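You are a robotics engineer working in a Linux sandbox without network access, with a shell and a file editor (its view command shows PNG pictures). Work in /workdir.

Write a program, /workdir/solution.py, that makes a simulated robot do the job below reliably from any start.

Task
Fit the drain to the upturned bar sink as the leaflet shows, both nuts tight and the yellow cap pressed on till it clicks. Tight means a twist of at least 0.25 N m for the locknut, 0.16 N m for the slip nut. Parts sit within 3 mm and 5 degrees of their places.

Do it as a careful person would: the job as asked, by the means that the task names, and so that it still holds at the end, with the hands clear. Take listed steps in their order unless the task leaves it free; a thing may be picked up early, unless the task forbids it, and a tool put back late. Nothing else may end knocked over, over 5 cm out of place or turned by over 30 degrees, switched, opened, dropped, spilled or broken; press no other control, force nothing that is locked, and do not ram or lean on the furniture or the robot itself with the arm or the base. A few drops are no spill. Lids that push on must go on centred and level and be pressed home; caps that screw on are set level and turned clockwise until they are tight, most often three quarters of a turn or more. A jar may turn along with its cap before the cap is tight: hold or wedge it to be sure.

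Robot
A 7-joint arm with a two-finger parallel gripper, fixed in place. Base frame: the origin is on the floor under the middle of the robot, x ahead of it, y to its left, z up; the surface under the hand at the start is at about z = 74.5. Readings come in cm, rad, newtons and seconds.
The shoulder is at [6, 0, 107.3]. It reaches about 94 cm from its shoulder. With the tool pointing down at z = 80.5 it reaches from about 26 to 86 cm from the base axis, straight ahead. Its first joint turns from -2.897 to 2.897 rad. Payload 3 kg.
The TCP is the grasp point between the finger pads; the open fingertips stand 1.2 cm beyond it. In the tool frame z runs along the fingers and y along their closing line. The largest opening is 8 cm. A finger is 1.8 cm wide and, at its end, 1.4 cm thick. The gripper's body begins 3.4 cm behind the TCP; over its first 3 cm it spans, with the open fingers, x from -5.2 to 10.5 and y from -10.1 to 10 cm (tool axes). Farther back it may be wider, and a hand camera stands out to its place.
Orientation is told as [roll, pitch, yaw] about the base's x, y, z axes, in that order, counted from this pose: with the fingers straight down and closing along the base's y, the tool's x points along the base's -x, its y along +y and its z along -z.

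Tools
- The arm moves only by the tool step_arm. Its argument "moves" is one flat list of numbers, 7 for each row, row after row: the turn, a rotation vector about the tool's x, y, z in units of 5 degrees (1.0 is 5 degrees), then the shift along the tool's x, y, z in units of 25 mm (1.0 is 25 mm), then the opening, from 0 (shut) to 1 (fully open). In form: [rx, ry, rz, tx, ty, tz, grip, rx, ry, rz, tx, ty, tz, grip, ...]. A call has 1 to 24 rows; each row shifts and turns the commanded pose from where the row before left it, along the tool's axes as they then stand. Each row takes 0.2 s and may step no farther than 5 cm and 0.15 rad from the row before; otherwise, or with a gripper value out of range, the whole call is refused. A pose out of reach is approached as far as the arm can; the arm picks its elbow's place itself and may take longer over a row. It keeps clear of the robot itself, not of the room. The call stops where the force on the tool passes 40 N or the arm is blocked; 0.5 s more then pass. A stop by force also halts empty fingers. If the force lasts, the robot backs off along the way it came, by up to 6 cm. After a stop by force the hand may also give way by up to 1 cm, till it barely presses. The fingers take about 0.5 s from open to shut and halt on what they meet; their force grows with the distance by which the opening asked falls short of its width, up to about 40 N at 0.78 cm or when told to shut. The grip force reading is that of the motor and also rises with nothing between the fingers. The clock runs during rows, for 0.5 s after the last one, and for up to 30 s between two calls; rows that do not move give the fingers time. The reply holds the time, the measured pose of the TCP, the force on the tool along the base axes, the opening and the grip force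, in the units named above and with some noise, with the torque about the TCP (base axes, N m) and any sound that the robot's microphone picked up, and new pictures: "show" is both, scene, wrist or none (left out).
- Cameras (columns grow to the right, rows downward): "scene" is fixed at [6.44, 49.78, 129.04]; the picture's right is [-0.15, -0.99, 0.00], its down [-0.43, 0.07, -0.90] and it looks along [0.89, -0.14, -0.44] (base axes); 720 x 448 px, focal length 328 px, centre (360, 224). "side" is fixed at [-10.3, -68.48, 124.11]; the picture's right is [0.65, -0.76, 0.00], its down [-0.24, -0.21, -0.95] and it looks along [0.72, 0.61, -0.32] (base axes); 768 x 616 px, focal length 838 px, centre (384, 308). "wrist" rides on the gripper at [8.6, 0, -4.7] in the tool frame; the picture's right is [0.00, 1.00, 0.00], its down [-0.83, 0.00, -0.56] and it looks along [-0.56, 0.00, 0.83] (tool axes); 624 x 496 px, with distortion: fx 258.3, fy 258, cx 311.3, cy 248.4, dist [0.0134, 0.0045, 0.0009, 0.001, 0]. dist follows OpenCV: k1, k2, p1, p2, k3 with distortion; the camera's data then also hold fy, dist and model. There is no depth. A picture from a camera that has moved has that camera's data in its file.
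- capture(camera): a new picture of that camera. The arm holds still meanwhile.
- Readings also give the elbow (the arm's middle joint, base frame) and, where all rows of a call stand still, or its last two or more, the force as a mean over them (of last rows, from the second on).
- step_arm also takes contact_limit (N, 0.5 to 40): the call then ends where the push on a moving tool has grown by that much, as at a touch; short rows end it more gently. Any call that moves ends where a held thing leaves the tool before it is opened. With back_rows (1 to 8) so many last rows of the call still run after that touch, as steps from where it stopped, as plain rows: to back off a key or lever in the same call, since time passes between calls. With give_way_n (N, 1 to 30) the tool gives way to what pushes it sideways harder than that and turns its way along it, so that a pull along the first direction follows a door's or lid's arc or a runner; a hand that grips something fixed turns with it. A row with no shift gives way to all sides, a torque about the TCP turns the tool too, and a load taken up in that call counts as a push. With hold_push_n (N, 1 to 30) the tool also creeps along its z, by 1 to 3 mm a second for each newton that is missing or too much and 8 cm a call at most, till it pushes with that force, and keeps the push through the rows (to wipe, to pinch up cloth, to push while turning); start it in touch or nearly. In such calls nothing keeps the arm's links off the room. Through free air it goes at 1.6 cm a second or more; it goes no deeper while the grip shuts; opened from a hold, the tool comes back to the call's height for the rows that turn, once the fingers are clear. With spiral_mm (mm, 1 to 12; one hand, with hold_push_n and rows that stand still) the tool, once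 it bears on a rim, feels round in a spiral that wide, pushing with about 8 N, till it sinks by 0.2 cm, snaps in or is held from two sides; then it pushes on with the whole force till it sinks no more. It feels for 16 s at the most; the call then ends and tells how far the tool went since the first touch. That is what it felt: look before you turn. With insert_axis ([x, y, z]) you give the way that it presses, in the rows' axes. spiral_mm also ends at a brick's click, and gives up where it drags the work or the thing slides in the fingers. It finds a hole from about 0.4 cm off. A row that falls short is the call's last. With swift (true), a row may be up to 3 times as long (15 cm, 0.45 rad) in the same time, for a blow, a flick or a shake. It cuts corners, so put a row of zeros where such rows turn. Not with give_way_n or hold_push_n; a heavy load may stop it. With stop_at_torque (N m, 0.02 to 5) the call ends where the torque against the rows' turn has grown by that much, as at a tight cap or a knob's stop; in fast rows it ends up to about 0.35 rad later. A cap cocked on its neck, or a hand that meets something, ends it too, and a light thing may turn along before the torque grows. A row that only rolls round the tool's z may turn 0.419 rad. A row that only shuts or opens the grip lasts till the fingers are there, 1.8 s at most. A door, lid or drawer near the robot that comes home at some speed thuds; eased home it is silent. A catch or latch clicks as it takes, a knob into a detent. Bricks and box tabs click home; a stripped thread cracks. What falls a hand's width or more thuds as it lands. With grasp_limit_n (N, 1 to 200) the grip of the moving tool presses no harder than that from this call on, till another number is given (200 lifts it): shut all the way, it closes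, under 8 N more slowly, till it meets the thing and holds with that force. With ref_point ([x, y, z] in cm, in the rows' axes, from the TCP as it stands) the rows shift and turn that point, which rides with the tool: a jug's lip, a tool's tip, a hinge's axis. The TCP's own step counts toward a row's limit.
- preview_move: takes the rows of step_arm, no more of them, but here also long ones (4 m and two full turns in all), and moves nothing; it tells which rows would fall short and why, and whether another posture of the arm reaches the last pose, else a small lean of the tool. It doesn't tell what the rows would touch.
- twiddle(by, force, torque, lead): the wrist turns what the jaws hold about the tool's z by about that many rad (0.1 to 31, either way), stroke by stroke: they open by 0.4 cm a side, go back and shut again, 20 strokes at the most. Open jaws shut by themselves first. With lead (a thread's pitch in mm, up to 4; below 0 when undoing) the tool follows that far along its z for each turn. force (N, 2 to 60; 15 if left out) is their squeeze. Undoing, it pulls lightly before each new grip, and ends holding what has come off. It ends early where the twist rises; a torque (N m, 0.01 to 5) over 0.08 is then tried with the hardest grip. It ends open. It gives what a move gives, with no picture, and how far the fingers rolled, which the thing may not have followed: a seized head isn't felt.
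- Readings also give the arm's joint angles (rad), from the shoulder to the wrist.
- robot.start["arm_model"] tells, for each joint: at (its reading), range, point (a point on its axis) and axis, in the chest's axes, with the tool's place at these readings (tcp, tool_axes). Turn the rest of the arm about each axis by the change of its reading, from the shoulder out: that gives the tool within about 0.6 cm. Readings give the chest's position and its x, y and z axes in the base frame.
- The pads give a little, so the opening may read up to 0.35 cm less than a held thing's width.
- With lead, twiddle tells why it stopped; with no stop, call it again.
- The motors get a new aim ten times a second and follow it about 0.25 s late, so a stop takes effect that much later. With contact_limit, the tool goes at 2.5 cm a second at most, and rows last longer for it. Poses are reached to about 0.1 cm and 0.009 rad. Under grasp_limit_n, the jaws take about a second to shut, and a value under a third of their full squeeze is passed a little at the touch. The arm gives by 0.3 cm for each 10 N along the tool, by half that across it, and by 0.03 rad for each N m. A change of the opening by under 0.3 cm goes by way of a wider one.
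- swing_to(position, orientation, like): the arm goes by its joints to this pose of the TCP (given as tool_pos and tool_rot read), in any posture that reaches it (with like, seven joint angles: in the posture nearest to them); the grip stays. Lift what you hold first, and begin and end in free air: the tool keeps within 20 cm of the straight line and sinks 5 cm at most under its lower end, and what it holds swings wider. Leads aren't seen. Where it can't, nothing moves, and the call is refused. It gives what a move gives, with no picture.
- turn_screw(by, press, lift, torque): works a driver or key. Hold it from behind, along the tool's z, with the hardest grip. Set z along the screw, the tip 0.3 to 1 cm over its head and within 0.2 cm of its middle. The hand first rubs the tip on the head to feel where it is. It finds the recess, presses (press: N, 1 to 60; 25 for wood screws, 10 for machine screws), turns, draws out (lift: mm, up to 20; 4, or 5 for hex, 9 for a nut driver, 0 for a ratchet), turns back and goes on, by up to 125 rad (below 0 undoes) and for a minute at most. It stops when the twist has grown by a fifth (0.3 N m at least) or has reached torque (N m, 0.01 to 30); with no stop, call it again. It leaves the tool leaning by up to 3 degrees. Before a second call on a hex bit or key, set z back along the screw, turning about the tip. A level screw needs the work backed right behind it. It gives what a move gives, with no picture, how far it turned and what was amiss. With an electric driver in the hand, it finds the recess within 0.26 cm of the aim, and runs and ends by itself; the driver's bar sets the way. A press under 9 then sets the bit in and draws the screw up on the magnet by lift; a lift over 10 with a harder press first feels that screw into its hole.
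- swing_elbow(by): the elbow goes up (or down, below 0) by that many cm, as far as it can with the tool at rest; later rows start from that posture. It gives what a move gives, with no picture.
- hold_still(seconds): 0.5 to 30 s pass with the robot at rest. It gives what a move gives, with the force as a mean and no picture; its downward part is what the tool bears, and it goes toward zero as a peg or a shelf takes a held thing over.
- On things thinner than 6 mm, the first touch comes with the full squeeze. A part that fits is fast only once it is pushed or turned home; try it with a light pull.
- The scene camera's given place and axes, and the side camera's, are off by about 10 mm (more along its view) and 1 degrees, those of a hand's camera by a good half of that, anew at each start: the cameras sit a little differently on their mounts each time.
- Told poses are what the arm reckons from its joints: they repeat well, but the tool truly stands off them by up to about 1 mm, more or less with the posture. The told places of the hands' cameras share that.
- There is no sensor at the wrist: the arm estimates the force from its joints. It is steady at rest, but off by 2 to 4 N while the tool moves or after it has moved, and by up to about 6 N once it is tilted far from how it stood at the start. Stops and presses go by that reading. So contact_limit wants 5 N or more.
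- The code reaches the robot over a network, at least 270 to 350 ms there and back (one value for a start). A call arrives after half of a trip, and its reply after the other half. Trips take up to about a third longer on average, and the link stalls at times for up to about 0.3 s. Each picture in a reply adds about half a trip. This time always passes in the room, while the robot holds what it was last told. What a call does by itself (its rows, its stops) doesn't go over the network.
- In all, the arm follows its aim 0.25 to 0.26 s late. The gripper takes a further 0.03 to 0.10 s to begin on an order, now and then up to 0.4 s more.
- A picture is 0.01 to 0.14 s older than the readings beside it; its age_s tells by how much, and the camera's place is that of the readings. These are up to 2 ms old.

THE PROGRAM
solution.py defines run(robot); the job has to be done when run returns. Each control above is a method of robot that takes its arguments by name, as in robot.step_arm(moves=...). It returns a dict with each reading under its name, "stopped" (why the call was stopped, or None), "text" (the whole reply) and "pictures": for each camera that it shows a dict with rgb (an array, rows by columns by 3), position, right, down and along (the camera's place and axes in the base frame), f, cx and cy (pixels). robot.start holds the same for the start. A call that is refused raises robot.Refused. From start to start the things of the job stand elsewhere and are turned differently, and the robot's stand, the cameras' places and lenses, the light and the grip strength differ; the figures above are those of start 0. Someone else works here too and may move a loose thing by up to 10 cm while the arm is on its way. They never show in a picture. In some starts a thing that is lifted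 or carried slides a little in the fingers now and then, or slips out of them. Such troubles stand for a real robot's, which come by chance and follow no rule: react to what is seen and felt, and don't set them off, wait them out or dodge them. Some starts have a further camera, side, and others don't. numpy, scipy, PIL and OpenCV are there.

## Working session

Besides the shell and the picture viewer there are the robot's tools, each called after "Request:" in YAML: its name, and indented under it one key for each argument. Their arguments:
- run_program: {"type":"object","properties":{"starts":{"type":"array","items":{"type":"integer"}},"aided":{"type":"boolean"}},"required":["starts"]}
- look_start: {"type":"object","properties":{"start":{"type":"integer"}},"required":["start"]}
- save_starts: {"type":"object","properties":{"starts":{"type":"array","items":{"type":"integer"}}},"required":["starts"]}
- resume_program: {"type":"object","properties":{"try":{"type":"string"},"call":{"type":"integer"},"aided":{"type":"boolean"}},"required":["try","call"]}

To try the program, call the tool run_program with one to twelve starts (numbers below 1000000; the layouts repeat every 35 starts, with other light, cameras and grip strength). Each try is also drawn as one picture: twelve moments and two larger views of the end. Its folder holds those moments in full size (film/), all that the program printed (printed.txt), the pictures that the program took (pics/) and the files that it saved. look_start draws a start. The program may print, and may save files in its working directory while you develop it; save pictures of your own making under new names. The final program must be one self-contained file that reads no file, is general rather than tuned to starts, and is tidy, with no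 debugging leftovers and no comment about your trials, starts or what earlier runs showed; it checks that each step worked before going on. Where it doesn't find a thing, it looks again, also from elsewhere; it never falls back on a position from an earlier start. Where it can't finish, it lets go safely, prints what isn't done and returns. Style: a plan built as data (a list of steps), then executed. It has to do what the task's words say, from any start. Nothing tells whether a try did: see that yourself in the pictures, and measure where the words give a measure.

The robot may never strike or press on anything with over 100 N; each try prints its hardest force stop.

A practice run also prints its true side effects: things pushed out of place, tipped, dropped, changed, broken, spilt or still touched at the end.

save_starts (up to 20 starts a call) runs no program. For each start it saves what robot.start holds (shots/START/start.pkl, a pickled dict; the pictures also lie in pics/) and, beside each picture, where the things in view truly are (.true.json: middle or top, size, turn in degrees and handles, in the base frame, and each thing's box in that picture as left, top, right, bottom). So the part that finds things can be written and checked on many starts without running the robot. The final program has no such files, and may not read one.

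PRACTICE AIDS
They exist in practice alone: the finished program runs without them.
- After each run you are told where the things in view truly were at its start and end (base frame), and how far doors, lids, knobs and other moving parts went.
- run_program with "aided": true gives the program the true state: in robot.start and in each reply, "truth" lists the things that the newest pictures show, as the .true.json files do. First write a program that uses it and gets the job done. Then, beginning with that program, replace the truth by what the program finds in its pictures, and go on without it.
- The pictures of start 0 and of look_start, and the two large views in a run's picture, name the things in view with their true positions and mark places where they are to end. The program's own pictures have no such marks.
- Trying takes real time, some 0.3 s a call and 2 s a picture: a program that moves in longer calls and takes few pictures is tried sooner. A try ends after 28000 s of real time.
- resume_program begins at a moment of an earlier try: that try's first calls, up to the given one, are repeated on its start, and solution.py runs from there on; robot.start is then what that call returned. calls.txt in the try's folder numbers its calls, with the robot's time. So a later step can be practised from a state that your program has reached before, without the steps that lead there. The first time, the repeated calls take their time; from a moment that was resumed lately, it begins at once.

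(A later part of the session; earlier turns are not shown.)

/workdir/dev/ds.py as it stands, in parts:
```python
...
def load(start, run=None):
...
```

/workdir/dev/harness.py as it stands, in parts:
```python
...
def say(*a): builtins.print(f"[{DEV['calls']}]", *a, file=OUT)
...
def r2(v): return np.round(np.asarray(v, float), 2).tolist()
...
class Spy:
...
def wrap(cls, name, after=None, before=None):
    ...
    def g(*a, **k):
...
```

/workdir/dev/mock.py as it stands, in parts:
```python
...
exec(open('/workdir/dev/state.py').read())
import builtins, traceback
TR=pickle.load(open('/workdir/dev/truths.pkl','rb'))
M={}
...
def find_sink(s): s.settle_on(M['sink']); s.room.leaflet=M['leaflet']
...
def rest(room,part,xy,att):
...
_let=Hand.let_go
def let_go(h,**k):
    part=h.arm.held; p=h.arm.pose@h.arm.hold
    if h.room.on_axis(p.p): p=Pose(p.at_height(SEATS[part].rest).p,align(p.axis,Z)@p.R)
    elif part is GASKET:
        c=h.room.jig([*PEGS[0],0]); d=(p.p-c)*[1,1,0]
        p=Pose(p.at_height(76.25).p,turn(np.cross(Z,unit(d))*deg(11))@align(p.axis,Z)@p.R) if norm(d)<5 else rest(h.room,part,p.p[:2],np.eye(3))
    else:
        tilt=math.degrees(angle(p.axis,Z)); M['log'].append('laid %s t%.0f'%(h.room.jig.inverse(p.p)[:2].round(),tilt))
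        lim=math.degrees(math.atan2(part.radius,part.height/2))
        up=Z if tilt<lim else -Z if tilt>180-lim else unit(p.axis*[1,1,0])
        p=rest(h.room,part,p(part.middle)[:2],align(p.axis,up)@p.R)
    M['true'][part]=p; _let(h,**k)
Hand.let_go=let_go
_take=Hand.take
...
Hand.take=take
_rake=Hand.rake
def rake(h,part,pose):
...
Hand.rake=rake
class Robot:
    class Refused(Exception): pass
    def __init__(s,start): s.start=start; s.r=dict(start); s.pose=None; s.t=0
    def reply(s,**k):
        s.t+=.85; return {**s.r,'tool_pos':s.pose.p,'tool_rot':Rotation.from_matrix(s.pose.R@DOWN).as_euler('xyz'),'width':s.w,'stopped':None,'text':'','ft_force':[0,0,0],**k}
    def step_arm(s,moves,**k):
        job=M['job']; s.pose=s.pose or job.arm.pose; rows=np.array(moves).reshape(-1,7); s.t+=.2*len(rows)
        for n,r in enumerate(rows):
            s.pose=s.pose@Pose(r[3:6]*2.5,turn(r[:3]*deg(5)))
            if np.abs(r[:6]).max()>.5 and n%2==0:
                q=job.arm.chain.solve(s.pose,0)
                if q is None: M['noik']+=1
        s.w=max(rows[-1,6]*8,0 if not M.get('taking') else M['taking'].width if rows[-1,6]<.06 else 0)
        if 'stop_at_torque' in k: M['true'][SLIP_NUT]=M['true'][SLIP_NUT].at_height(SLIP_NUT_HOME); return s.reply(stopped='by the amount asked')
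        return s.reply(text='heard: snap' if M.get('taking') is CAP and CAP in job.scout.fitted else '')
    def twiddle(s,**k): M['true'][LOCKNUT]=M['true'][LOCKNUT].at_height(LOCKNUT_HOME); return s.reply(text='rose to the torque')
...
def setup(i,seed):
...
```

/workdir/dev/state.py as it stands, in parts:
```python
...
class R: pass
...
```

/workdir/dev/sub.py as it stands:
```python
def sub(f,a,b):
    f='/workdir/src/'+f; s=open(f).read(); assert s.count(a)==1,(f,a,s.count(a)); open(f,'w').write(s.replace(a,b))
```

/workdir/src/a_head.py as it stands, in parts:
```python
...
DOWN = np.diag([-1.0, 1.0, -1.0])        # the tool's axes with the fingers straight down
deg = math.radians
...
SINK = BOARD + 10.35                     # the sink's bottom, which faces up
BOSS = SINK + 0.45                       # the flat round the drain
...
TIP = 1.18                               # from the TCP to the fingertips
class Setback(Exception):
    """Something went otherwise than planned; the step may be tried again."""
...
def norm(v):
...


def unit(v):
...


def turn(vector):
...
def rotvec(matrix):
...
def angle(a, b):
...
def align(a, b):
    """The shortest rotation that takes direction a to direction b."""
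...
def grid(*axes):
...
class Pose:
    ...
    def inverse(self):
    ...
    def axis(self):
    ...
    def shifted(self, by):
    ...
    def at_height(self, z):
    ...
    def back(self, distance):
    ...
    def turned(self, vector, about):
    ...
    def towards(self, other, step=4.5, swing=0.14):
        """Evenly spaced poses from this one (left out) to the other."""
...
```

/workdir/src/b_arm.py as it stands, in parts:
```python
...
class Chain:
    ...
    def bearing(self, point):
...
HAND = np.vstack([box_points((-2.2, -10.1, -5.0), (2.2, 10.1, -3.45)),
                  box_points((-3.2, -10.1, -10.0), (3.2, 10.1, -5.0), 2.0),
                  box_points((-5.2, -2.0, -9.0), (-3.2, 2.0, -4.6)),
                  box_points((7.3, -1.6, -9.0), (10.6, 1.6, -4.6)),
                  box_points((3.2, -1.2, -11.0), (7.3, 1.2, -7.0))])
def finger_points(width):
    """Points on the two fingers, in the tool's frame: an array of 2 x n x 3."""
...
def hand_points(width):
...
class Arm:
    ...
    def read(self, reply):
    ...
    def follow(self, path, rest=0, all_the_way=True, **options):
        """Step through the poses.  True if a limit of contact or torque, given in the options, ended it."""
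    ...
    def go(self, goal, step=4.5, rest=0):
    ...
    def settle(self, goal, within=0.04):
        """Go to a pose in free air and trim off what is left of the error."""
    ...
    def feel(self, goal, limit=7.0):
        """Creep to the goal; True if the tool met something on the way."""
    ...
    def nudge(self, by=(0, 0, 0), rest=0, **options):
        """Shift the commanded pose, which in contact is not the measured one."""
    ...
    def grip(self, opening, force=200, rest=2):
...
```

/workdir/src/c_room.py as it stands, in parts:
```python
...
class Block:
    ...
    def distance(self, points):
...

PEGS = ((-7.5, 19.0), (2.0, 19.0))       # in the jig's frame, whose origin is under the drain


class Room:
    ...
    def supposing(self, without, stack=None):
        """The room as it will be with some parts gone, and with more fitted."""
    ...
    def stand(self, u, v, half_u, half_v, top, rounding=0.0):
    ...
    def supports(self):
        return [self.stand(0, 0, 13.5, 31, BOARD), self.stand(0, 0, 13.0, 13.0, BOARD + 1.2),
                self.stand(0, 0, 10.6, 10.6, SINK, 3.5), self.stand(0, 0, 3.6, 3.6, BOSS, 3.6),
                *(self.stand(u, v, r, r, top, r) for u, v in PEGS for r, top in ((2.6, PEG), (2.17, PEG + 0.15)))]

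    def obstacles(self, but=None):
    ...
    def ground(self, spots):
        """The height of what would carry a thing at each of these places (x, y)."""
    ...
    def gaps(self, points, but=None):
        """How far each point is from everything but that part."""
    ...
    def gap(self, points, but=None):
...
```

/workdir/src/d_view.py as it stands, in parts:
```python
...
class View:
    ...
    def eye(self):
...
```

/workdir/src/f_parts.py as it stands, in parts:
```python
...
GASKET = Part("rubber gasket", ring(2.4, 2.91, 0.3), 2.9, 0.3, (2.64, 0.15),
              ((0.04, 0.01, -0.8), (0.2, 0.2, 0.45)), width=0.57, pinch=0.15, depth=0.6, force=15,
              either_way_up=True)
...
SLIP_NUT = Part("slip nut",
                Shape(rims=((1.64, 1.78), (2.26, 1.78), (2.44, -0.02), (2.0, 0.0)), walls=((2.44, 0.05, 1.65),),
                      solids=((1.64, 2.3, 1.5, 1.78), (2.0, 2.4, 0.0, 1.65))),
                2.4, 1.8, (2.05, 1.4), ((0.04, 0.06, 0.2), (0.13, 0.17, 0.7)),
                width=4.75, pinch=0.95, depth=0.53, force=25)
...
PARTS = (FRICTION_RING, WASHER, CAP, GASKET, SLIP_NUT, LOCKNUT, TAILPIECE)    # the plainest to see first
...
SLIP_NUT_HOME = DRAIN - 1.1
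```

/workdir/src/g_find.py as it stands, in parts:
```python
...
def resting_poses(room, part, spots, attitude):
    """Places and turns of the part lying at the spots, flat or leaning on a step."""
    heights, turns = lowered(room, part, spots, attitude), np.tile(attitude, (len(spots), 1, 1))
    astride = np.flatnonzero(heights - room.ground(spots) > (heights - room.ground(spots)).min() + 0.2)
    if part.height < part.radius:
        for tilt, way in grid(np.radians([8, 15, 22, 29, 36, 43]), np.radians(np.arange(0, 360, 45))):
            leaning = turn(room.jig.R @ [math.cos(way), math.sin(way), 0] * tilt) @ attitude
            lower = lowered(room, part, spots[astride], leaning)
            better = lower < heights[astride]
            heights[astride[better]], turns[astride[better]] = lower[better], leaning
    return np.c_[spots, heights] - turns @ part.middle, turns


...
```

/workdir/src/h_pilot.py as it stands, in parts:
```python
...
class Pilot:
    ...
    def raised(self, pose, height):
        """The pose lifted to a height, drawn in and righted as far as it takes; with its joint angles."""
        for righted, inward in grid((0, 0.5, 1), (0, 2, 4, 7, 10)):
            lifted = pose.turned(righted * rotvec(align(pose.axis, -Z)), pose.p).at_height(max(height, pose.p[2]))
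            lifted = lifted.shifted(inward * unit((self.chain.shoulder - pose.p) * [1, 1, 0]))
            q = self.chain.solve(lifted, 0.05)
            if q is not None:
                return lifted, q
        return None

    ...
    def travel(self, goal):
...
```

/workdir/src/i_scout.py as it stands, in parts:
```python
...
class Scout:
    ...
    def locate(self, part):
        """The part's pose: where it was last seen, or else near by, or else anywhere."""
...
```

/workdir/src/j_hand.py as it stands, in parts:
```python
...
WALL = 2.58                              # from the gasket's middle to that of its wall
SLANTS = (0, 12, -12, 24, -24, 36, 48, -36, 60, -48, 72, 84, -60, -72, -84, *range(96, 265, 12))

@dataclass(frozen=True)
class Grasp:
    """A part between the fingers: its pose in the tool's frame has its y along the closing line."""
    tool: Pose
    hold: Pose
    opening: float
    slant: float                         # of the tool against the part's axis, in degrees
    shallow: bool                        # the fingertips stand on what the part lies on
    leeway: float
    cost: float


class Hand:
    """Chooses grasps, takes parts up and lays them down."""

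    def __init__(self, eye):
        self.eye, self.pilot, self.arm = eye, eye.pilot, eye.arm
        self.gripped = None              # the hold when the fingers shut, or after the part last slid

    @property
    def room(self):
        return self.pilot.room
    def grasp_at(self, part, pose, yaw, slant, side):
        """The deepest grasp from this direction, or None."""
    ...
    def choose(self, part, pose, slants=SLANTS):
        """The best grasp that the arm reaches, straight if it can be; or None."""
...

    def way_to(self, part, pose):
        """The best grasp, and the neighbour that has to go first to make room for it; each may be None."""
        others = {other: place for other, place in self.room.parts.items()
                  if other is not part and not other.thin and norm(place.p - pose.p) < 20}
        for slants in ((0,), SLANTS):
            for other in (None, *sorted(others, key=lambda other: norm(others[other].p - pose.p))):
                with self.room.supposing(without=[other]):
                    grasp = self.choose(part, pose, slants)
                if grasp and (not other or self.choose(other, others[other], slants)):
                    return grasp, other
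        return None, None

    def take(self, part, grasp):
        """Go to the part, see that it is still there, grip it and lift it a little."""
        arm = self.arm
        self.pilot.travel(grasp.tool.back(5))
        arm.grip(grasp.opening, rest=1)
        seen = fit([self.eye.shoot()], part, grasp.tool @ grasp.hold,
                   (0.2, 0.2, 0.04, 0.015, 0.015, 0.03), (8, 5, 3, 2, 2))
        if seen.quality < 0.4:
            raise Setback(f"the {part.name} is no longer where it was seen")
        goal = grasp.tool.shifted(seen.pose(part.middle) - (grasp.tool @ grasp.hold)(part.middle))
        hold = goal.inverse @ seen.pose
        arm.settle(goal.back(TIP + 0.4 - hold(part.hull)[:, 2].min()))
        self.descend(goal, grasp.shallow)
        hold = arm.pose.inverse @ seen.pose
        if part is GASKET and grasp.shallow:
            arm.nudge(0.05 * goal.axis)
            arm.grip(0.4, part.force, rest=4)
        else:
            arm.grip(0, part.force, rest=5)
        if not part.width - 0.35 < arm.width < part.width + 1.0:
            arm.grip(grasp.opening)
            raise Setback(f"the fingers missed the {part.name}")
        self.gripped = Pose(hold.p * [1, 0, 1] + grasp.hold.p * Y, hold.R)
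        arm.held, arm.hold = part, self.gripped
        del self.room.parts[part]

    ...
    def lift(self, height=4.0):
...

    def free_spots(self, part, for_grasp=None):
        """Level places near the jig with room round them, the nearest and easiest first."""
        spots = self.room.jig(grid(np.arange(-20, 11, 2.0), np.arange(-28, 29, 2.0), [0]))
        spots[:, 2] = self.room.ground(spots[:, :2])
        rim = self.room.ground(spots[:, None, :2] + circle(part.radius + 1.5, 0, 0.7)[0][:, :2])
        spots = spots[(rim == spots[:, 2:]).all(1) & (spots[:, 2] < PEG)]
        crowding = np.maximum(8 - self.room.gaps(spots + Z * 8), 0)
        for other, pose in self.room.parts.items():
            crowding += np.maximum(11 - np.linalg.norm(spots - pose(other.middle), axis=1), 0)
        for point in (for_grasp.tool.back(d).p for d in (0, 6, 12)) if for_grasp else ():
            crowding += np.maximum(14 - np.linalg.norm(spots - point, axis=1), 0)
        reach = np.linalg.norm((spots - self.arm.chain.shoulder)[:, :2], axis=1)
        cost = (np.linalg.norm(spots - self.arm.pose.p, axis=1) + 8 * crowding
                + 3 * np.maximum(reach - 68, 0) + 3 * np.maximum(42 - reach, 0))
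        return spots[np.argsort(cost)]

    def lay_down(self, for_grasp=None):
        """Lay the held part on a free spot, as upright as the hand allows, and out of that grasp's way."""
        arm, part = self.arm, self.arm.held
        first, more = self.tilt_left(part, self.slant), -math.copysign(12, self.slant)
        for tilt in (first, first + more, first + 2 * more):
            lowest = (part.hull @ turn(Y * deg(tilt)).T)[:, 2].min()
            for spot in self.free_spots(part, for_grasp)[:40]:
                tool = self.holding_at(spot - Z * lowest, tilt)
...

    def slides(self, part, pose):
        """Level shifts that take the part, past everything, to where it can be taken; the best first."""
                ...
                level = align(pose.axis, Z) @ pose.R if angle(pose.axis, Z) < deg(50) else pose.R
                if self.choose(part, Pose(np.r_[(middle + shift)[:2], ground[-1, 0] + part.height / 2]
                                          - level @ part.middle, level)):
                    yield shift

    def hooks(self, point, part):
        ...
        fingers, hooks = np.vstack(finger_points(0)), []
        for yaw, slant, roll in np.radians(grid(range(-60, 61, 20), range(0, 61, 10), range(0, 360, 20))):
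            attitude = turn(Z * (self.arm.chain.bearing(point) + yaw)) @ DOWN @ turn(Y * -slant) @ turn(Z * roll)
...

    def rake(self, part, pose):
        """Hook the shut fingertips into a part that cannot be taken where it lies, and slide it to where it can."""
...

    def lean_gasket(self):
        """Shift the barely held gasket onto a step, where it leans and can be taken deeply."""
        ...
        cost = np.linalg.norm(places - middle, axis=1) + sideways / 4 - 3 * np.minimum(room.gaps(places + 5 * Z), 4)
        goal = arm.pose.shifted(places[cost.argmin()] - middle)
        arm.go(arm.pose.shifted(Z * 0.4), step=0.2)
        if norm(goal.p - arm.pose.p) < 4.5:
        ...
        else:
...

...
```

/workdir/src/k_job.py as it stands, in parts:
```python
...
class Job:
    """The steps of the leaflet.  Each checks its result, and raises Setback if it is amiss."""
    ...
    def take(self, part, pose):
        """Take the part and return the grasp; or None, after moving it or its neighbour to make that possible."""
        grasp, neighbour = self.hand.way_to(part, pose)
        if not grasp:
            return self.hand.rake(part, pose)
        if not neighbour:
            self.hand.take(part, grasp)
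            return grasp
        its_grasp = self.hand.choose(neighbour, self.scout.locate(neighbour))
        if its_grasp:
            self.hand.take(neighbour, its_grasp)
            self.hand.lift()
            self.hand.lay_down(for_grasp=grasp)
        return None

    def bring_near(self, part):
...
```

View /tmp/m.png

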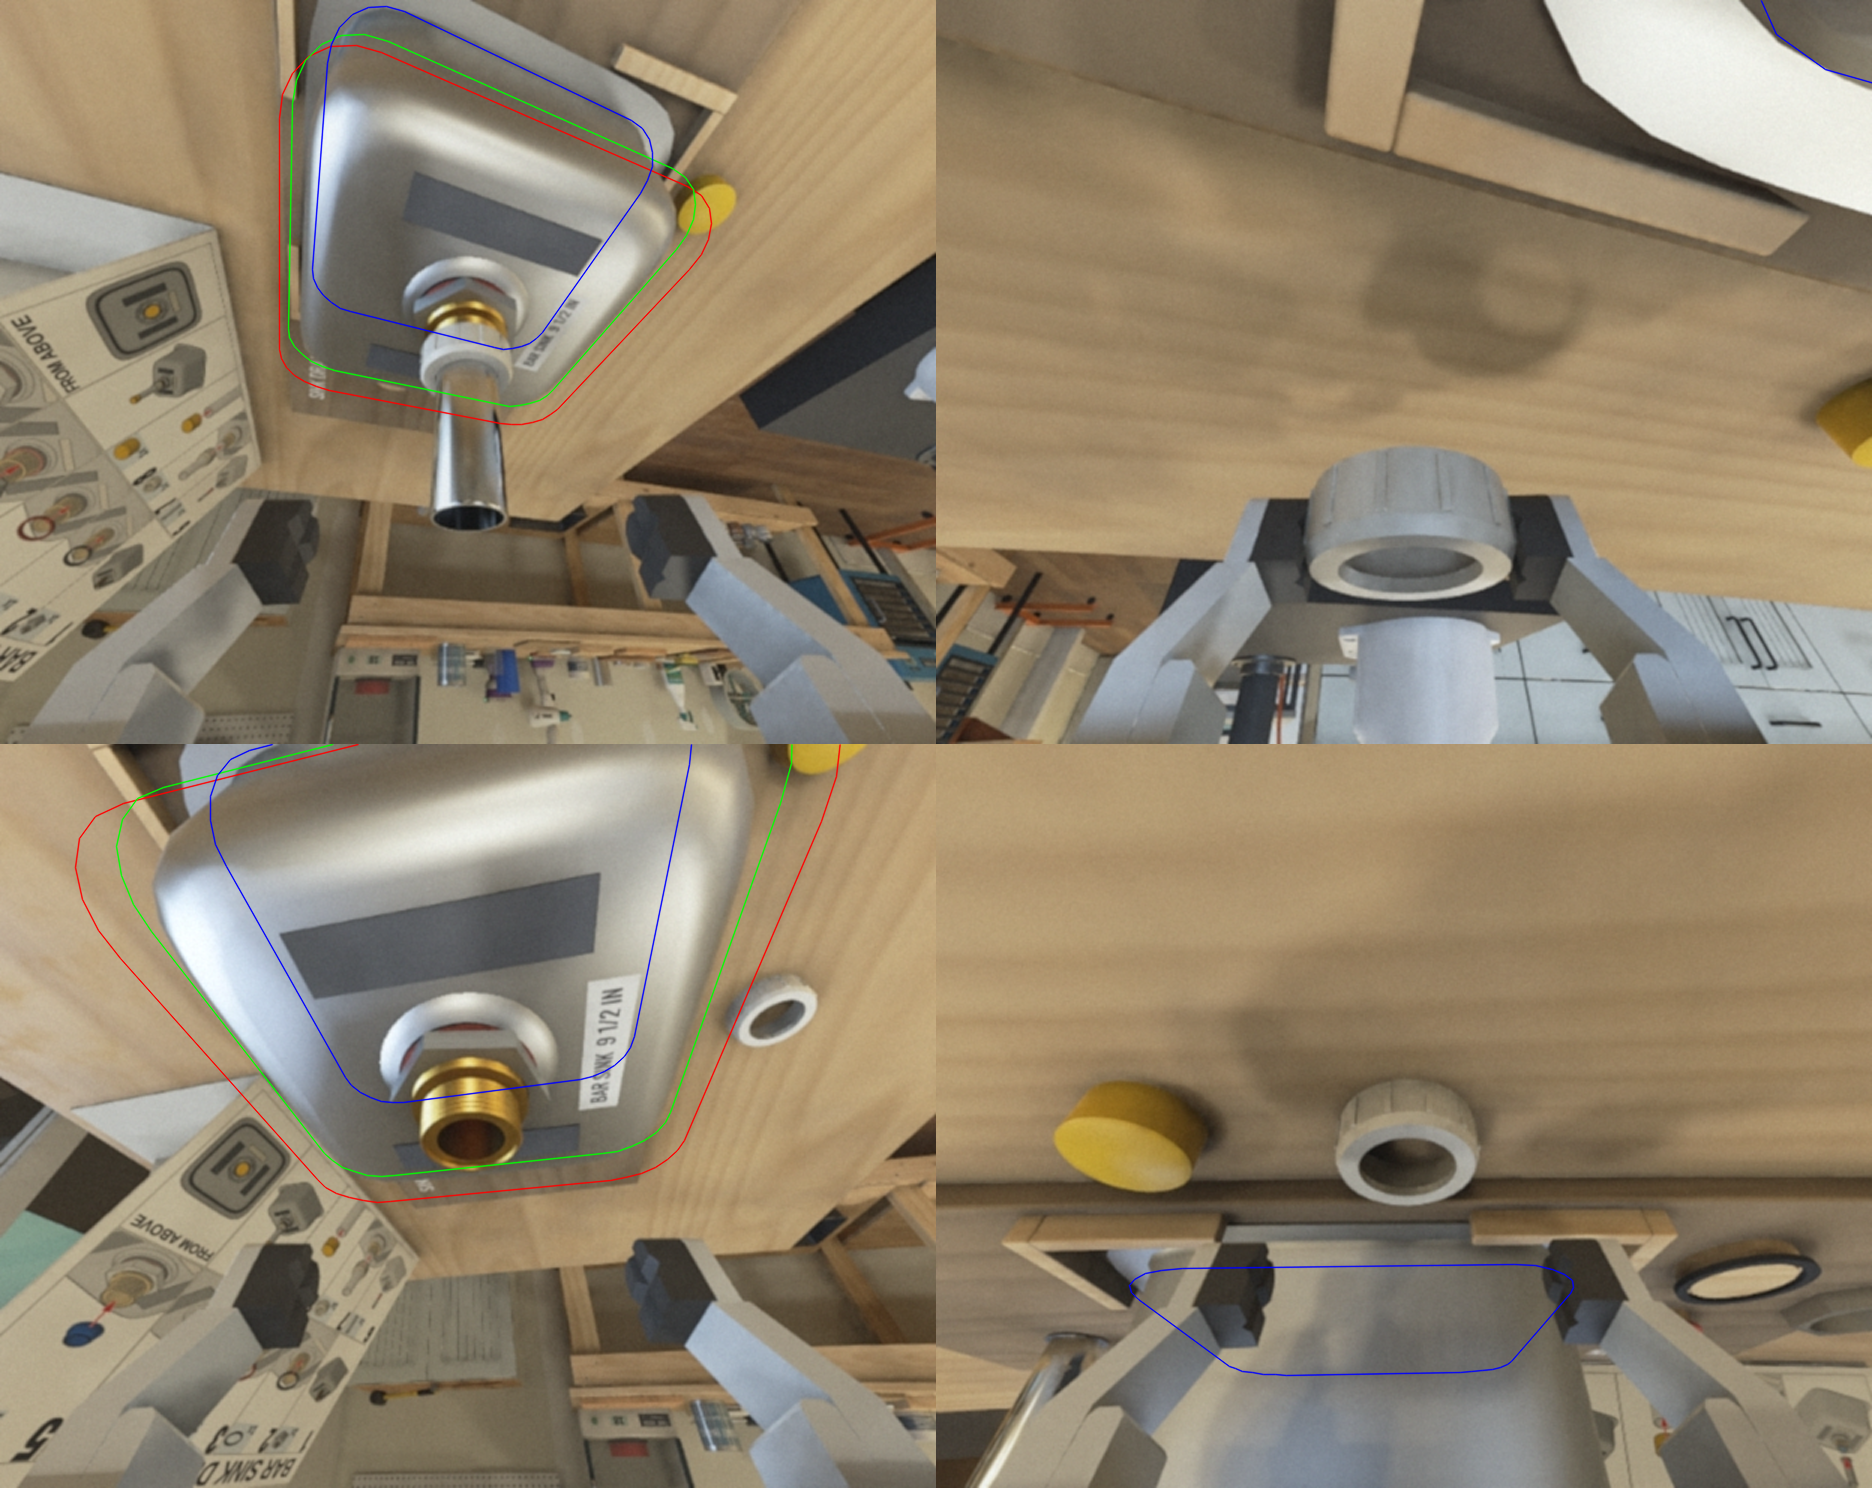

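```bash
cd /workdir/dev; python3 - <<'E'
from sub import sub
sub('h_pilot.py','''        """The pose lifted to a height, drawn in and righted as far as it takes; with its joint angles."""
        for righted, inward in grid((0, 0.5, 1), (0, 2, 4, 7, 10)):
            lifted = pose.turned(righted * rotvec(align(pose.axis, -Z)), pose.p).at_height(max(height, pose.p[2]))
''','''        """The pose lifted to a height, and drawn in or turned as far as it takes; with its joint angles."""
        for righted, yaw, inward in grid((0, 1), (0, 0.4, -0.4), (0, 2, 4, 7, 10)):
            lifted = pose.turned(righted * rotvec(align(pose.axis, -Z)) + yaw * Z, pose.p)
            lifted = lifted.at_height(max(height, pose.p[2]))
''')
sub('c_room.py','''                self.stand(0, 0, 10.6, 10.6, SINK, 3.5), self.stand(0, 0, 3.6, 3.6, BOSS, 3.6),
''','''                *(self.stand(0, 0, half, half, SINK - under, 3.5) for half, under in BOWL),
                self.stand(0, 0, 3.6, 3.6, BOSS, 3.6),
''')
sub('c_room.py','''whose origin is under the drain
''','''whose origin is under the drain
BOWL = ((10.5, 5.0), (10.1, 1.2), (9.2, 0.0))     # its half width, up to so far under its bottom
''')
sub('j_hand.py','range(0, 61, 10), range(0, 360, 20))','range(0, 61, 6), range(0, 360, 10))')
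E
python3 /tmp/t.py | tail -5; cd ..; sed -i '/^t=time.process_time(); sl=/d' /tmp/r8.py;  python3 /tmp/r8.py 8 "slip nut"; python3 /tmp/r8.py 4:2 locknut; python3 /tmp/r8.py 33:2 "friction ring"
```

```text
88 0.22898930669619 9.067947682501453 [0.37 0.35 0.   2.25 0.47 0.28 2.03] [ 0.82  0.61  0.    1.28  0.    1.25 -3.37]
94 1.6689147849938544 10.950999126283662 [0.32 0.33 0.   2.04 0.44 0.6  1.67] [ 0.82  0.61  0.    1.28  0.    1.25 -3.37]
100 2.76823044026069 11.953542597866711 [0.31 0.24 0.   2.01 0.38 0.72 1.74] [ 0.82  0.61  0.    1.28  0.    1.25 -3.37]
106 3.075354114261997 14.830620845475075 [ 0.3   0.16 -0.    1.95  0.33  0.85  1.8 ] [ 0.82  0.6   0.    1.23  0.    1.31 -3.37]
112 3.075354114261997 20.85549679476295 [ 0.29  0.12 -0.    1.86  0.3   0.98  1.84] [ 0.82  0.61  0.    1.06  0.    1.47 -3.37]
[76.9 50.8 75.7] [0. 0. 1.] [ 13.28893937 -16.49676042  75.7       ]
2 5.376721046
[ 0.33  0.49 -0.81] 1.0103573386830051 3.451024811181444
[ 0.33  0.49 -0.81] 1.197447655512545 3.5959989191747717
[  0.51  20.    40.   220.     1.29   0.51   0.52]
[  0.39  20.    30.   220.     1.52   1.52   0.39]
[  0.29  20.    30.   280.     0.31   0.29   0.87]
[  0.28  20.    30.   210.     0.67   0.28   1.08]
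[ 0.28 20.   30.   30.    0.31  0.28  1.08]
[  0.22  20.    30.   110.     0.94   0.44   0.22]
[8.00e-02 2.00e+01 3.00e+01 2.30e+02 2.02e+00 1.46e+00 8.00e-02]
[6.0e-02 2.0e+01 3.0e+01 2.9e+02 6.0e-02 6.0e-02 2.3e-01]
[79.6614913  15.91346326 76.37134659] [0.1830127  0.1830127  0.96592583] [12.6614913  12.91346326 76.37134659]
2 4.96864139
[ 0.34 -0.37 -0.87] 3.6485708072340266 5.577034749931546
[ 0.34 -0.37 -0.87] 3.8537341116453003 5.735433974562904
[  0.67 -60.    30.   110.     0.67   0.67   3.65]
[  0.67 -60.    30.   100.     0.72   0.67   3.85]
[  0.55 -40.    20.   100.     0.66   0.55   2.61]
[  0.17 -60.    20.    90.     0.21   0.17   2.98]
[ 0.15 60.   10.   70.    0.16  0.15  2.3 ]
[ 1.10e-01 -6.00e+01  3.00e+01  2.20e+02  4.60e-01  1.10e-01  3.74e+00]
[ 9.00e-02 -4.00e+01  2.00e+01  1.10e+02  2.50e-01  9.00e-02  2.44e+00]
[ 8.00e-02 -6.00e+01  2.00e+01  1.20e+02  4.00e-01  8.00e-02  3.02e+00]
[44.04431251 69.37175482 76.4498451 ] [-0.1830127   0.1830127   0.96592583] [ 8.13842118 14.91818531 76.4498451 ]
0 5.1683089859999995
[  0.24 -60.    20.    90.     0.24   0.24   3.33]
[  0.22 -40.    20.   110.     0.22   0.22   2.76]
[ 1.50e-01 -6.00e+01  4.00e+01  2.10e+02  7.20e-01  1.50e-01  5.71e+00]
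[1.00e-01 0.00e+00 1.00e+01 1.10e+02 1.80e-01 1.00e-01 1.81e+00]
[  0.   0.  10. 120.   0.   0.   0.]
[  0.   -20.    20.   100.     0.26   0.17   0.  ]
[  0.   -40.    20.   100.     0.24   0.24   0.  ]
[  0.   -60.    30.    50.     0.77   0.32   0.  ]
```

```bash
cd /workdir/dev; python3 - <<'E'
from sub import sub
sub('j_hand.py','grid(range(-60, 61, 20), range(0, 61, 6)','grid(range(-80, 81, 10), range(0, 61, 6)')
E
cd ..; dev/mk 8 4:2 33:2 8:1 8:2 24:2 29:2 34:2
```

```text
4:2 <locknut [13. 13. 77.] t15> slip/24 laid [ -2. -18.] t0 gasks gask fric rake [10. 18.] lock/12 laid [-0. 26.] t0 lock wash tail slip [Setback (tighten the slip nut): the slip nut is not down and tight] FAIL | 1314s pics 62 noik 0 cpu 28
8  rake [  7. -18.] slip/12 laid [-18. -18.] t0 cap/-12 laid [ -6. -18.] t0 gasks gask fric lock wash tail/36 laid [-18. -28.] t0 tail slip [Setback (tighten the slip nut): the slip nut is not down and tight] FAIL | 1446s pics 66 noik 0 cpu 49
8:1 <friction ring [ 3. 25. 76.] t0> rake [  7. -18.] slip/12 laid [-18. -18.] t0 cap/-12 laid [ -6. -18.] t0 gasks gask fric/12s laid [-18.  24.] t0 frics lock wash tail/36 laid [-18. -28.] t0 tail slip [Setback (tighten the slip nut): the slip nut is not down and tight] FAIL | 1466s pics 70 noik 0 cpu 50
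8:2 <tailpiece [  5. -25.  80.] t0> [Setback (have the slip nut within reach): the slip nut lies where the hand ] FAIL | 62s pics 10 noik 0 cpu 149
24:2 <locknut [-3. 24. 76.] t0> cap/24 laid [ -2. -26.] t0 gasks gask fric lock wash tail slip [Setback (tighten the slip nut): the slip nut is not down and tight] FAIL | 1324s pics 56 noik 0 cpu 15
29:2 <rubber gasket [-13.  14.  77.] t15> cap/12 laid [-18. -16.] t0 gasks [Setback (put the rubber gasket on): the rubber gasket does not come to sit ] gasks [Setback (put the rubber gasket on): the rubber gasket does not come to sit ] FAIL | 457s pics 58 noik 0 cpu 16
33:2 <friction ring [ 8. 15. 77.] t15> gasks gask fric/6sn laid [-18.  16.] t0 frics lock wash tail/12 laid [ -2. -22.] t0 tail slip [Setback (tighten the slip nut): the slip nut is not down and tight] FAIL | 1271s pics 60 noik 0 cpu 19
34:2 <rubber gasket [-14.  21.  76.] t22> gask/12s gasks [Setback (put the rubber gasket on): the rubber gasket does not come to sit ] gasks [Setback (put the rubber gasket on): the rubber gasket does not come to sit ] FAIL | 408s pics 54 noik 0 cpu 10
```

```bash
cd /workdir/dev; python3 - <<'E'
from sub import sub
sub('j_hand.py','''                if self.choose(part, Pose(np.r_[(middle + shift)[:2], ground[-1, 0] + part.height / 2]
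                                          - level @ part.middle, level)):
                    yield shift
''','''                end = Pose(np.r_[(middle + shift)[:2], ground[-1, 0] + part.height / 2] - level @ part.middle, level)
                with room.supposing(without=PARTS):
                    grasp = self.choose(part, end)
                if grasp:
                    yield shift
''')
s=open('mock.py').read()
s=s.replace("""        if 'stop_at_torque' in k: M['true'][SLIP_NUT]=M['true'][SLIP_NUT].at_height(SLIP_NUT_HOME); return s.reply(stopped='by the amount asked')
""","""        if SLIP_NUT in job.scout.fitted and M['taking'] is SLIP_NUT and s.w<5: M['true'][SLIP_NUT]=M['true'][SLIP_NUT].at_height(SLIP_NUT_HOME); return s.reply(wrist_torque=[0,0,.4])
""").replace("'ft_force':[0,0,0],","'ft_force':[0,0,0],'wrist_torque':[0,0,0],")
s=s.replace("    M['true'][part]=p; _let(h,**k)","    M['true'][part]=p; _let(h,**k)\n    if part is GASKET and os.environ.get('V'): M['log'].append('g%s t%.0f'%(h.room.jig.inverse(p.p).round(1),math.degrees(angle(p.axis,Z))))").replace("import builtins, traceback","import builtins, traceback, os")
open('mock.py','w').write(s)
E
cd ..; grep -h "NONE" runs/03*_start*/out.txt | awk '{print $3,$4}' | sort | uniq -c; grep -l "no longer where" runs/03*_start*/out.txt | wc -l; V=1 W=700 dev/mk 29:2 34:2 8:2
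```

```text
      4 flanged washer
      6 friction ring
      2 locknut q
      4 rubber gasket
     16 slip nut
     15 yellow cap
4
8:2 <tailpiece [  5. -25.  80.] t0> [Setback (have the slip nut within reach): the slip nut lies where the hand ] FAIL | 62s pics 10 noik 0 cpu 55
29:2 <rubber gasket [-13.  14.  77.] t15> cap/12 laid [-18. -16.] t0 gasks g[-10.9  17.   76.2] t11 gasks g[-10.9  17.   76.2] t11 gasks g[-10.9  17.   76.2] t11 gasks g[-10.9  17.   76.2] t11 gasks g[-10.9  17.   76.2] t11 gasks g[-10.9  17.   76.2] t11 gasks g[-10.9  17.   76.2] t11 gasks g[-10.9  17.   76.2] t11 [Setback (put the rubber gasket on): the rubber gasket does not come to sit ] gasks g[-10.9  17.   76.2] t11 gasks g[-10.9  17.   76.2] t11 gasks g[-10.9  17.   76.2] t11 gasks g[-10.9  17.   76.2] t11 gasks g[-10.9  17.   76.2] t11 gasks g[-10.9  17.   76.2] t11 gasks g[-10.9  17.   76.2] t11 gasks g[-10.9  17.   76.2] t11 [Setback (put the rubber gasket on): the rubber gasket do
34:2 <rubber gasket [-14.  21.  76.] t22> gask/12s g[-14.9  20.   75.3] t15 gasks g[-14.9  20.   75.3] t15 gasks g[-14.9  20.   75.3] t15 gasks g[-14.9  20.   75.3] t15 gasks g[-14.9  20.   75.3] t15 gasks g[-14.9  20.   75.3] t15 gasks g[-14.9  20.   75.3] t15 gasks g[-14.9  20.   75.3] t15 [Setback (put the rubber gasket on): the rubber gasket does not come to sit ] gasks g[-14.9  20.   75.3] t15 gasks g[-14.9  20.   75.3] t15 gasks g[-14.9  20.   75.3] t15 gasks g[-14.9  20.   75.3] t15 gasks g[-14.9  20.   75.3] t15 gasks g[-14.9  20.   75.3] t15 gasks g[-14.9  20.   75.3] t15 gasks g[-14.9  20.   75.3] t15 [Setback (put the rubber gasket on): the rubber gasket does not come to sit ] FAI
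```

```bash
cd /workdir; grep -E "inspect (rubber|friction).*NONE" runs/03*_start*/out.txt | cut -c1-200; cat > /tmp/g.py <<'E'
import sys
a=sys.argv[1]; sys.argv=sys.argv[:1]
exec(open('/workdir/dev/mock.py').read())
i,seed=map(int,(a+':0').split(':')[:2]); setup(i,seed)
r=Robot(pickle.load(open(f'/workdir/shots/{i}/start.pkl','rb'))); job=Job(r); job.find_sink(); job.room.parts=dict(M['true']); P=builtins.print
room=job.room; h=job.hand
P({k.name:room.jig.inverse(v.p).round() for k,v in room.parts.items()})
def show(p):
    room.parts[GASKET]=p; out=[]
    for slant in (0,12,-12,24,-24):
        gs=[g for g in (h.grasp_at(GASKET,p,*w) for w in grid(range(0,360,15),[slant],(-WALL,WALL))) if g]
        out.append((slant,len(gs),sum(not g.shallow for g in gs), max([round(g.hold.p[2]*-1+TIP,2) for g in gs] or [0])))
    P(room.jig.inverse(p.p).round(1), round(math.degrees(angle(p.axis,Z))), out)
c=room.jig([*PEGS[0],0])
for a in range(30,211,20):
    d=room.jig.R@[math.cos(deg(a)),math.sin(deg(a)),0]; show(Pose((c+3.9*d)*[1,1,0]+Z*76.25,turn(np.cross(Z,d)*deg(11))))
for u,v in ((-14.9,20),(-14.4,20),(-14.0,20),(-14.9,26),(-14.9,-20),(0,32.4)): show(rest(room,GASKET,room.jig([u,v,0])[:2],np.eye(3)))
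E
python3 /tmp/g.py 34
```

```text
runs/030_start0/out.txt:[101] inspect rubber gasket q 0.52 NONE [66.96, -6.96, 86.73] tilt 10.4 ERR [-0.14, -0.06, 0.13] truetilt 0
runs/030_start4/out.txt:[162] inspect friction ring q 0.40 NONE [66.66, 2.66, 91.15] tilt 6.5 ERR [-0.34, -0.34, 4.25] truetilt 0
runs/030_start4/out.txt:[168] inspect friction ring q 0.35 NONE [53.31, -7.3, 75.65] tilt 76.4 ERR [-13.69, -10.3, -11.25] truetilt 0
runs/030_start4/out.txt:[170] inspect friction ring q 0.39 NONE [66.32, 4.29, 90.21] tilt 11.1 ERR [-0.68, 1.29, 3.31] truetilt 0
runs/030_start4/out.txt:[172] inspect friction ring q 0.30 NONE [80.45, 12.94, 75.27] tilt 82.2 ERR [13.45, 9.94, -11.63] truetilt 0
runs/030_start4/out.txt:[186] inspect friction ring q 0.29 NONE [66.52, 1.91, 89.64] tilt 6.2 ERR [-0.48, -1.09, 2.74] truetilt 0
runs/030_start4/out.txt:[210] inspect friction ring q 0.31 NONE [67.21, 3.08, 90.74] tilt 6.5 ERR [0.21, 0.08, 3.84] truetilt 0
runs/032_start1/out.txt:[75] inspect rubber gasket q 0.09 NONE [28.3, 57.86, 76.21] tilt 20.7 ERR [-5.4, 0.06, -0.49] truetilt 1
runs/033_start47/out.txt:[61] inspect rubber gasket q 0.11 NONE [59.88, 18.59, 74.9] tilt 13.7 ERR [2.88, 4.29, -1.5] truetilt 11
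runs/035_start75/out.txt:[82] inspect rubber gasket q 0.07 NONE [64.79, 31.9, 75.34] tilt 0.5 ERR [1.19, 4.2, -1.26] truetilt 15
{'friction ring': array([ 2., 19., 76.]), 'flanged washer': array([-13., -17.,  76.]), 'yellow cap': array([ 11., -30.,  76.]), 'rubber gasket': array([-8., 19., 76.]), 'slip nut': array([  2., -19.,  76.]), 'locknut': array([ 0., 30., 76.]), 'tailpiece': array([ 12., -18.,  76.])}
[-4.1 21.  76.2] 11 [(0, 19, 6, np.float64(0.45)), (12, 18, 6, np.float64(0.45)), (-12, 13, 6, np.float64(0.45)), (24, 10, 3, np.float64(0.38)), (-24, 5, 3, np.float64(0.46))]
[-5.  22.  76.2] 11 [(0, 26, 7, np.float64(0.45)), (12, 25, 8, np.float64(0.45)), (-12, 19, 7, np.float64(0.45)), (24, 15, 2, np.float64(0.38)), (-24, 4, 2, np.float64(0.38))]
[-6.2 22.7 76.2] 11 [(0, 33, 8, np.float64(0.45)), (12, 29, 7, np.float64(0.45)), (-12, 28, 10, np.float64(0.45)), (24, 23, 6, np.float64(0.38)), (-24, 7, 3, np.float64(0.38))]
[-7.5 22.9 76.2] 11 [(0, 36, 6, np.float64(0.45)), (12, 33, 11, np.float64(0.45)), (-12, 30, 11, np.float64(0.45)), (24, 23, 10, np.float64(0.46)), (-24, 6, 1, np.float64(0.46))]
[-8.8 22.7 76.2] 11 [(0, 33, 8, np.float64(0.45)), (12, 33, 12, np.float64(0.45)), (-12, 28, 8, np.float64(0.45)), (24, 23, 8, np.float64(0.38)), (-24, 7, 2, np.float64(0.38))]
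[-10.   22.   76.2] 11 [(0, 31, 9, np.float64(0.45)), (12, 32, 14, np.float64(0.45)), (-12, 25, 8, np.float64(0.45)), (24, 20, 7, np.float64(0.38)), (-24, 6, 3, np.float64(0.38))]
[-10.9  21.   76.2] 11 [(0, 34, 13, np.float64(0.45)), (12, 33, 12, np.float64(0.45)), (-12, 20, 6, np.float64(0.45)), (24, 20, 6, np.float64(0.46)), (-24, 8, 3, np.float64(0.38))]
[-11.3  19.7  76.2] 11 [(0, 29, 12, np.float64(0.45)), (12, 28, 6, np.float64(0.45)), (-12, 15, 4, np.float64(0.45)), (24, 20, 4, np.float64(0.38)), (-24, 10, 3, np.float64(0.38))]
[-11.3  18.3  76.2] 11 [(0, 29, 16, np.float64(0.45)), (12, 19, 4, np.float64(0.45)), (-12, 9, 4, np.float64(0.45)), (24, 8, 1, np.float64(0.3)), (-24, 6, 1, np.float64(0.3))]
[-10.9  17.   76.2] 11 [(0, 15, 0, np.float64(0.13)), (12, 8, 1, np.float64(0.21)), (-12, 3, 1, np.float64(0.21)), (24, 5, 0, np.float64(0.14)), (-24, 4, 0, np.float64(0.14))]
[-14.9  20.   75.3] 15 [(0, 9, 0, np.float64(0.05)), (12, 18, 6, np.float64(0.45)), (-12, 15, 5, np.float64(0.45)), (24, 9, 3, np.float64(0.46)), (-24, 6, 3, np.float64(0.46))]
[-14.4  20.   75.4] 15 [(0, 15, 0, np.float64(0.13)), (12, 18, 6, np.float64(0.45)), (-12, 13, 5, np.float64(0.45)), (24, 10, 5, np.float64(0.46)), (-24, 7, 4, np.float64(0.46))]
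[-14.   20.   75.6] 15 [(0, 15, 0, np.float64(0.13)), (12, 19, 2, np.float64(0.21)), (-12, 14, 1, np.float64(0.21)), (24, 16, 2, np.float64(0.3)), (-24, 10, 1, np.float64(0.3))]
[-14.9  26.   75.3] 15 [(0, 27, 6, np.float64(0.45)), (12, 23, 6, np.float64(0.45)), (-12, 21, 6, np.float64(0.45)), (24, 12, 5, np.float64(0.46)), (-24, 9, 4, np.float64(0.46))]
[-14.9 -20.   75.3] 15 [(0, 0, 0, 0), (12, 11, 4, np.float64(0.45)), (-12, 3, 0, np.float64(-0.11)), (24, 8, 2, np.float64(0.46)), (-24, 5, 2, np.float64(0.46))]
[ 0.  32.4 75.3] 15 [(0, 0, 0, 0), (12, 1, 0, np.float64(-0.27)), (-12, 1, 0, np.float64(-0.27)), (24, 0, 0, 0), (-24, 0, 0, 0)]
```

```bash
cd /workdir/dev; python3 - <<'E'
from sub import sub
s=open('../src/j_hand.py').read()
a=s.index('    def slides(self, part, pose):'); b=s.index('    def lean_gasket(self):')
s=s[:a]+s[b:]
a=s.index('    def way_to(self, part, pose):'); b=s.index('    def take(self, part, grasp):')
s=s[:a]+'''    def shifts(self, part, pose):
        """Level shifts that take the part, past everything, to where it can be taken; the best first."""
        room, hull, middle = self.room, pose(part.hull), pose(part.middle)
        level = align(pose.axis, Z) @ pose.R if angle(pose.axis, Z) < deg(50) else pose.R
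        shifts = np.array([length * turn(Z * deg(way))[:, 0] for length, way in grid((4, 6, 8, 11), range(0, 360, 15))])
        cost = (np.linalg.norm(middle + shifts - self.arm.chain.shoulder, axis=1) + np.linalg.norm(shifts, axis=1) / 2
                - np.minimum(room.gaps(middle + shifts + 6 * Z, part), 6))
        for shift in shifts[np.argsort(cost)]:
            swept = hull + np.linspace(0, 1, 11)[:, None, None] * shift
            ground = room.ground(swept[..., :2])
            end = Pose(np.r_[(middle + shift)[:2], ground[-1, 0] + part.height / 2] - level @ part.middle, level)
            if (np.ptp(ground[-1]) == 0 and abs(ground[-1, 0] - hull[:, 2].min()) < 0.4
                    and ground.max() <= ground[0].max()
                    and min(block.distance(np.vstack(swept[1:])).min() for block in room.obstacles(part)) > 0.3):
                with room.supposing(without=PARTS):
                    grasp = self.choose(part, end)
                if grasp:
                    yield shift

    def margin(self, tool, part):
        """What the shut hand has to spare at this pose, with its tips in the part."""
        leeway = self.pilot.leeway(tool) - 0.3
        if leeway < 0:
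            return leeway
        return min(leeway, self.room.gap(tool.shifted(Z * 0.8)(hand_points(0)), part), self.room.gap(tool(HAND)))

    def plan_slide(self, part, pose):
        """How to hook a corner of the shut fingertips into the part and draw it along; or None."""
        middle, fingers, hooks = pose(part.middle), np.vstack(finger_points(0)), []
        point = np.r_[middle[:2], max(middle[2] + part.height / 2 - 0.6, self.room.ground(middle[:2]))]
        for yaw, slant, roll in np.radians(grid(range(-80, 81, 10), range(0, 61, 6), range(0, 360, 10))):
            attitude = turn(Z * (self.arm.chain.bearing(point) + yaw)) @ DOWN @ turn(Y * -slant) @ turn(Z * roll)
            tips = fingers @ attitude.T
            tool = Pose(point - tips[tips[:, 2] < tips[:, 2].min() + 0.05].mean(0), attitude)
            margin = self.margin(tool, part)
            if margin > 0.4:
                hooks.append((abs(slant - deg(25)) - margin, tool))
        for shift in self.shifts(part, pose) if hooks else ():
            pull = shift + unit(shift) * max(part.core[0] - 1.0, 0)
            for _, tool in sorted(hooks, key=lambda hook: hook[0])[:200]:
                if all(self.margin(step, part) > 0.4
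                       for step in tool.towards(tool.shifted(pull), 2.0) + [tool.shifted(Z * 3)]):
                    return Slide(tool, pull, pose.shifted(shift))
        return None

    def way_to(self, part, pose):
        """The best grasp, or else slide, and the neighbour that has to go first to make room; each may be None."""
        others = {other: place for other, place in self.room.parts.items()
                  if other is not part and not other.thin and norm(place.p - pose.p) < 20}
        for slants, sliding in (((0,), False), (SLANTS, False), (SLANTS, True)):
            for other in (None, *sorted(others, key=lambda other: norm(others[other].p - pose.p))):
                with self.room.supposing(without=[other]):
                    way = self.plan_slide(part, pose) if sliding else self.choose(part, pose, slants)
                if way and (not other or self.choose(other, others[other], slants)):
                    return way, other
        return None, None

    def slide(self, part, way):
        arm = self.arm
        self.pilot.travel(way.tool.shifted(Z * 3 + way.pull / 4))
        arm.grip(0, 10)
        arm.settle(way.tool.shifted(Z * 1.2))
        if arm.feel(way.tool.shifted(-Z * 0.1)):
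            arm.nudge(-Z * 0.08)
        arm.follow(arm.pose.towards(arm.pose.shifted(way.pull), 0.5), contact_limit=9)
        arm.go(arm.pose.shifted(Z * 4), step=1.5)
        arm.grip(8.0, rest=0)
        self.room.parts[part] = way.end

'''+s[b:]
open('../src/j_hand.py','w').write(s)
sub('j_hand.py','''class Hand:
''','''@dataclass(frozen=True)
class Slide:
    """A part that cannot be taken where it lies is drawn to where it can."""
    tool: Pose
    pull: np.ndarray
    end: Pose


class Hand:
''')
sub('j_hand.py','''    def free_spots(self, part, for_grasp=None):''','''    def free_spots(self, part, for_tool=None):''')
sub('j_hand.py','''(for_grasp.tool.back(d).p for d in (0, 6, 12)) if for_grasp else ():''','''(for_tool.back(d).p for d in (0, 6, 12)) if for_tool else ():''')
sub('j_hand.py','''    def lay_down(self, for_grasp=None):
        """Lay the held part on a free spot, as upright as the hand allows, and out of that grasp's way."""''','''    def lay_down(self, for_tool=None):
        """Lay the held part on a free spot, as upright as the hand allows, and out of that tool pose's way."""''')
sub('j_hand.py','self.free_spots(part, for_grasp)','self.free_spots(part, for_tool)')
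sub('k_job.py','''        grasp, neighbour = self.hand.way_to(part, pose)
        if not grasp:
            return self.hand.rake(part, pose)
        if not neighbour:
            self.hand.take(part, grasp)
            return grasp
        its_grasp = self.hand.choose(neighbour, self.scout.locate(neighbour))
        if its_grasp:
            self.hand.take(neighbour, its_grasp)
            self.hand.lift()
            self.hand.lay_down(for_grasp=grasp)
        return None
''','''        way, neighbour = self.hand.way_to(part, pose)
        if not way:
            raise Setback(f"the {part.name} lies where the hand cannot take it")
        if neighbour:
            grasp = self.hand.choose(neighbour, self.scout.locate(neighbour))
            if grasp:
                self.hand.take(neighbour, grasp)
                self.hand.lift()
                self.hand.lay_down(for_tool=way.tool)
        elif isinstance(way, Slide):
            self.hand.slide(part, way)
        else:
            self.hand.take(part, way)
            return way
        return None
''')
sub('g_find.py','''    astride = np.flatnonzero(heights - room.ground(spots) > (heights - room.ground(spots)).min() + 0.2)
''','''    astride = np.flatnonzero(heights - room.ground(spots) > ((part.hull - part.middle) @ attitude[2]).max() + 0.2)
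''')
sub('j_hand.py','''        goal = arm.pose.shifted(places[cost.argmin()] - middle)
''','''        for place, *leaning in zip(places[np.argsort(cost)],
                                   *resting_poses(room, GASKET, places[np.argsort(cost), :2], np.eye(3))):
            grasp = norm(place - middle) > 2.0 and self.choose(GASKET, Pose(*leaning), slants=(0,))
            if grasp and not grasp.shallow:
                break
        goal = arm.pose.shifted(place - middle)
''')
s=open('mock.py').read()
a=s.index('_rake=Hand.rake'); b=s.index('class Robot:')
s=s[:a]+"""_slide=Hand.slide
def slide(h,part,way):
    _slide(h,part,way); p=way.end; M['log'].append('slide %s'%(h.room.jig.inverse(p.p)[:2].round())); M['true'][part]=rest(h.room,part,p(part.middle)[:2],align(p.axis,Z)@p.R if p.axis[2]>.5 else p.R)
Hand.slide=slide
"""+s[b:]
open('mock.py','w').write(s)
open('harness.py','a').write("wrap(Hand, 'slide', before=lambda h, p, w: say('slide', p.name, r2(w.tool.p), r2(w.tool.axis), 'pull', r2(w.pull)))\n")
E
cd ..; V=1 W=400 dev/mk 29:2 34:2 8:2 8 4:2 0 1 16
```

```text
0  gasks g[-10.3  21.8  76.2] t11 gask g[ 0.   0.  86.5] t0 fric lock wash tail slip cap | 566s pics 59 noik 0 cpu 13
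1  cap/36 laid [ -2. -20.] t0 gasks g[-10.3  21.8  76.2] t11 gask g[ 0.   0.  86.5] t0 fric lock wash tail/-60 laid [-18. -28.] t12 tail slip cap | 617s pics 67 noik 0 cpu 14
4:2 <locknut [13. 13. 77.] t15> slip/24 laid [ -2. -18.] t0 gasks g[-10.3  21.8  76.2] t11 gask g[ 0.   0.  86.5] t0 fric slide [ 8. 17.] lock/24 laid [-0. 26.] t0 lock wash tail slip cap | 662s pics 69 noik 0 cpu 47
8  slide [  9. -18.] tail/36 laid [-10. -26.] t0 slip/48 laid [-18. -18.] t12 cap/-12 laid [ -4. -18.] t0 gasks g[-6.5 22.8 76.2] t11 gask g[ 0.   0.  86.5] t0 fric lock wash tail slip cap | 738s pics 75 noik 0 cpu 44
8:2 <tailpiece [  5. -25.  80.] t0> tail/12 laid [-10. -24.] t0 slide [  9. -18.] slip/48 laid [-18. -18.] t12 cap/-12 laid [-20.  -6.] t0 gasks g[-6.5 22.8 76.2] t11 gask g[ 0.   0.  86.5] t0 fric lock wash tail slip cap | 704s pics 75 noik 0 cpu 76
16  cap/12 laid [ -0. -26.] t0 gasks g[-10.3  21.8  76.2] t11 gask g[ 0.   0.  86.5] t0 fric/24 laid [-18.  20.] t0 frics lock wash tail slip cap | 598s pics 67 noik 0 cpu 13
29:2 <rubber gasket [-13.  14.  77.] t15> cap/12 laid [-18. -16.] t0 gasks g[-10.9  17.   76.2] t11 gasks g[-11.4  19.3  76.2] t11 gask g[ 0.   0.  86.5] t0 fric lock wash tail slip cap | 584s pics 66 noik 0 cpu 14
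34:2 <rubber gasket [-14.  21.  76.] t22> gask/12s g[-11.2  20.3  76.2] t11 gask g[-0.  -0.  86.5] t0 fric lock wash tail slip cap | 561s pics 59 noik 0 cpu 13
```

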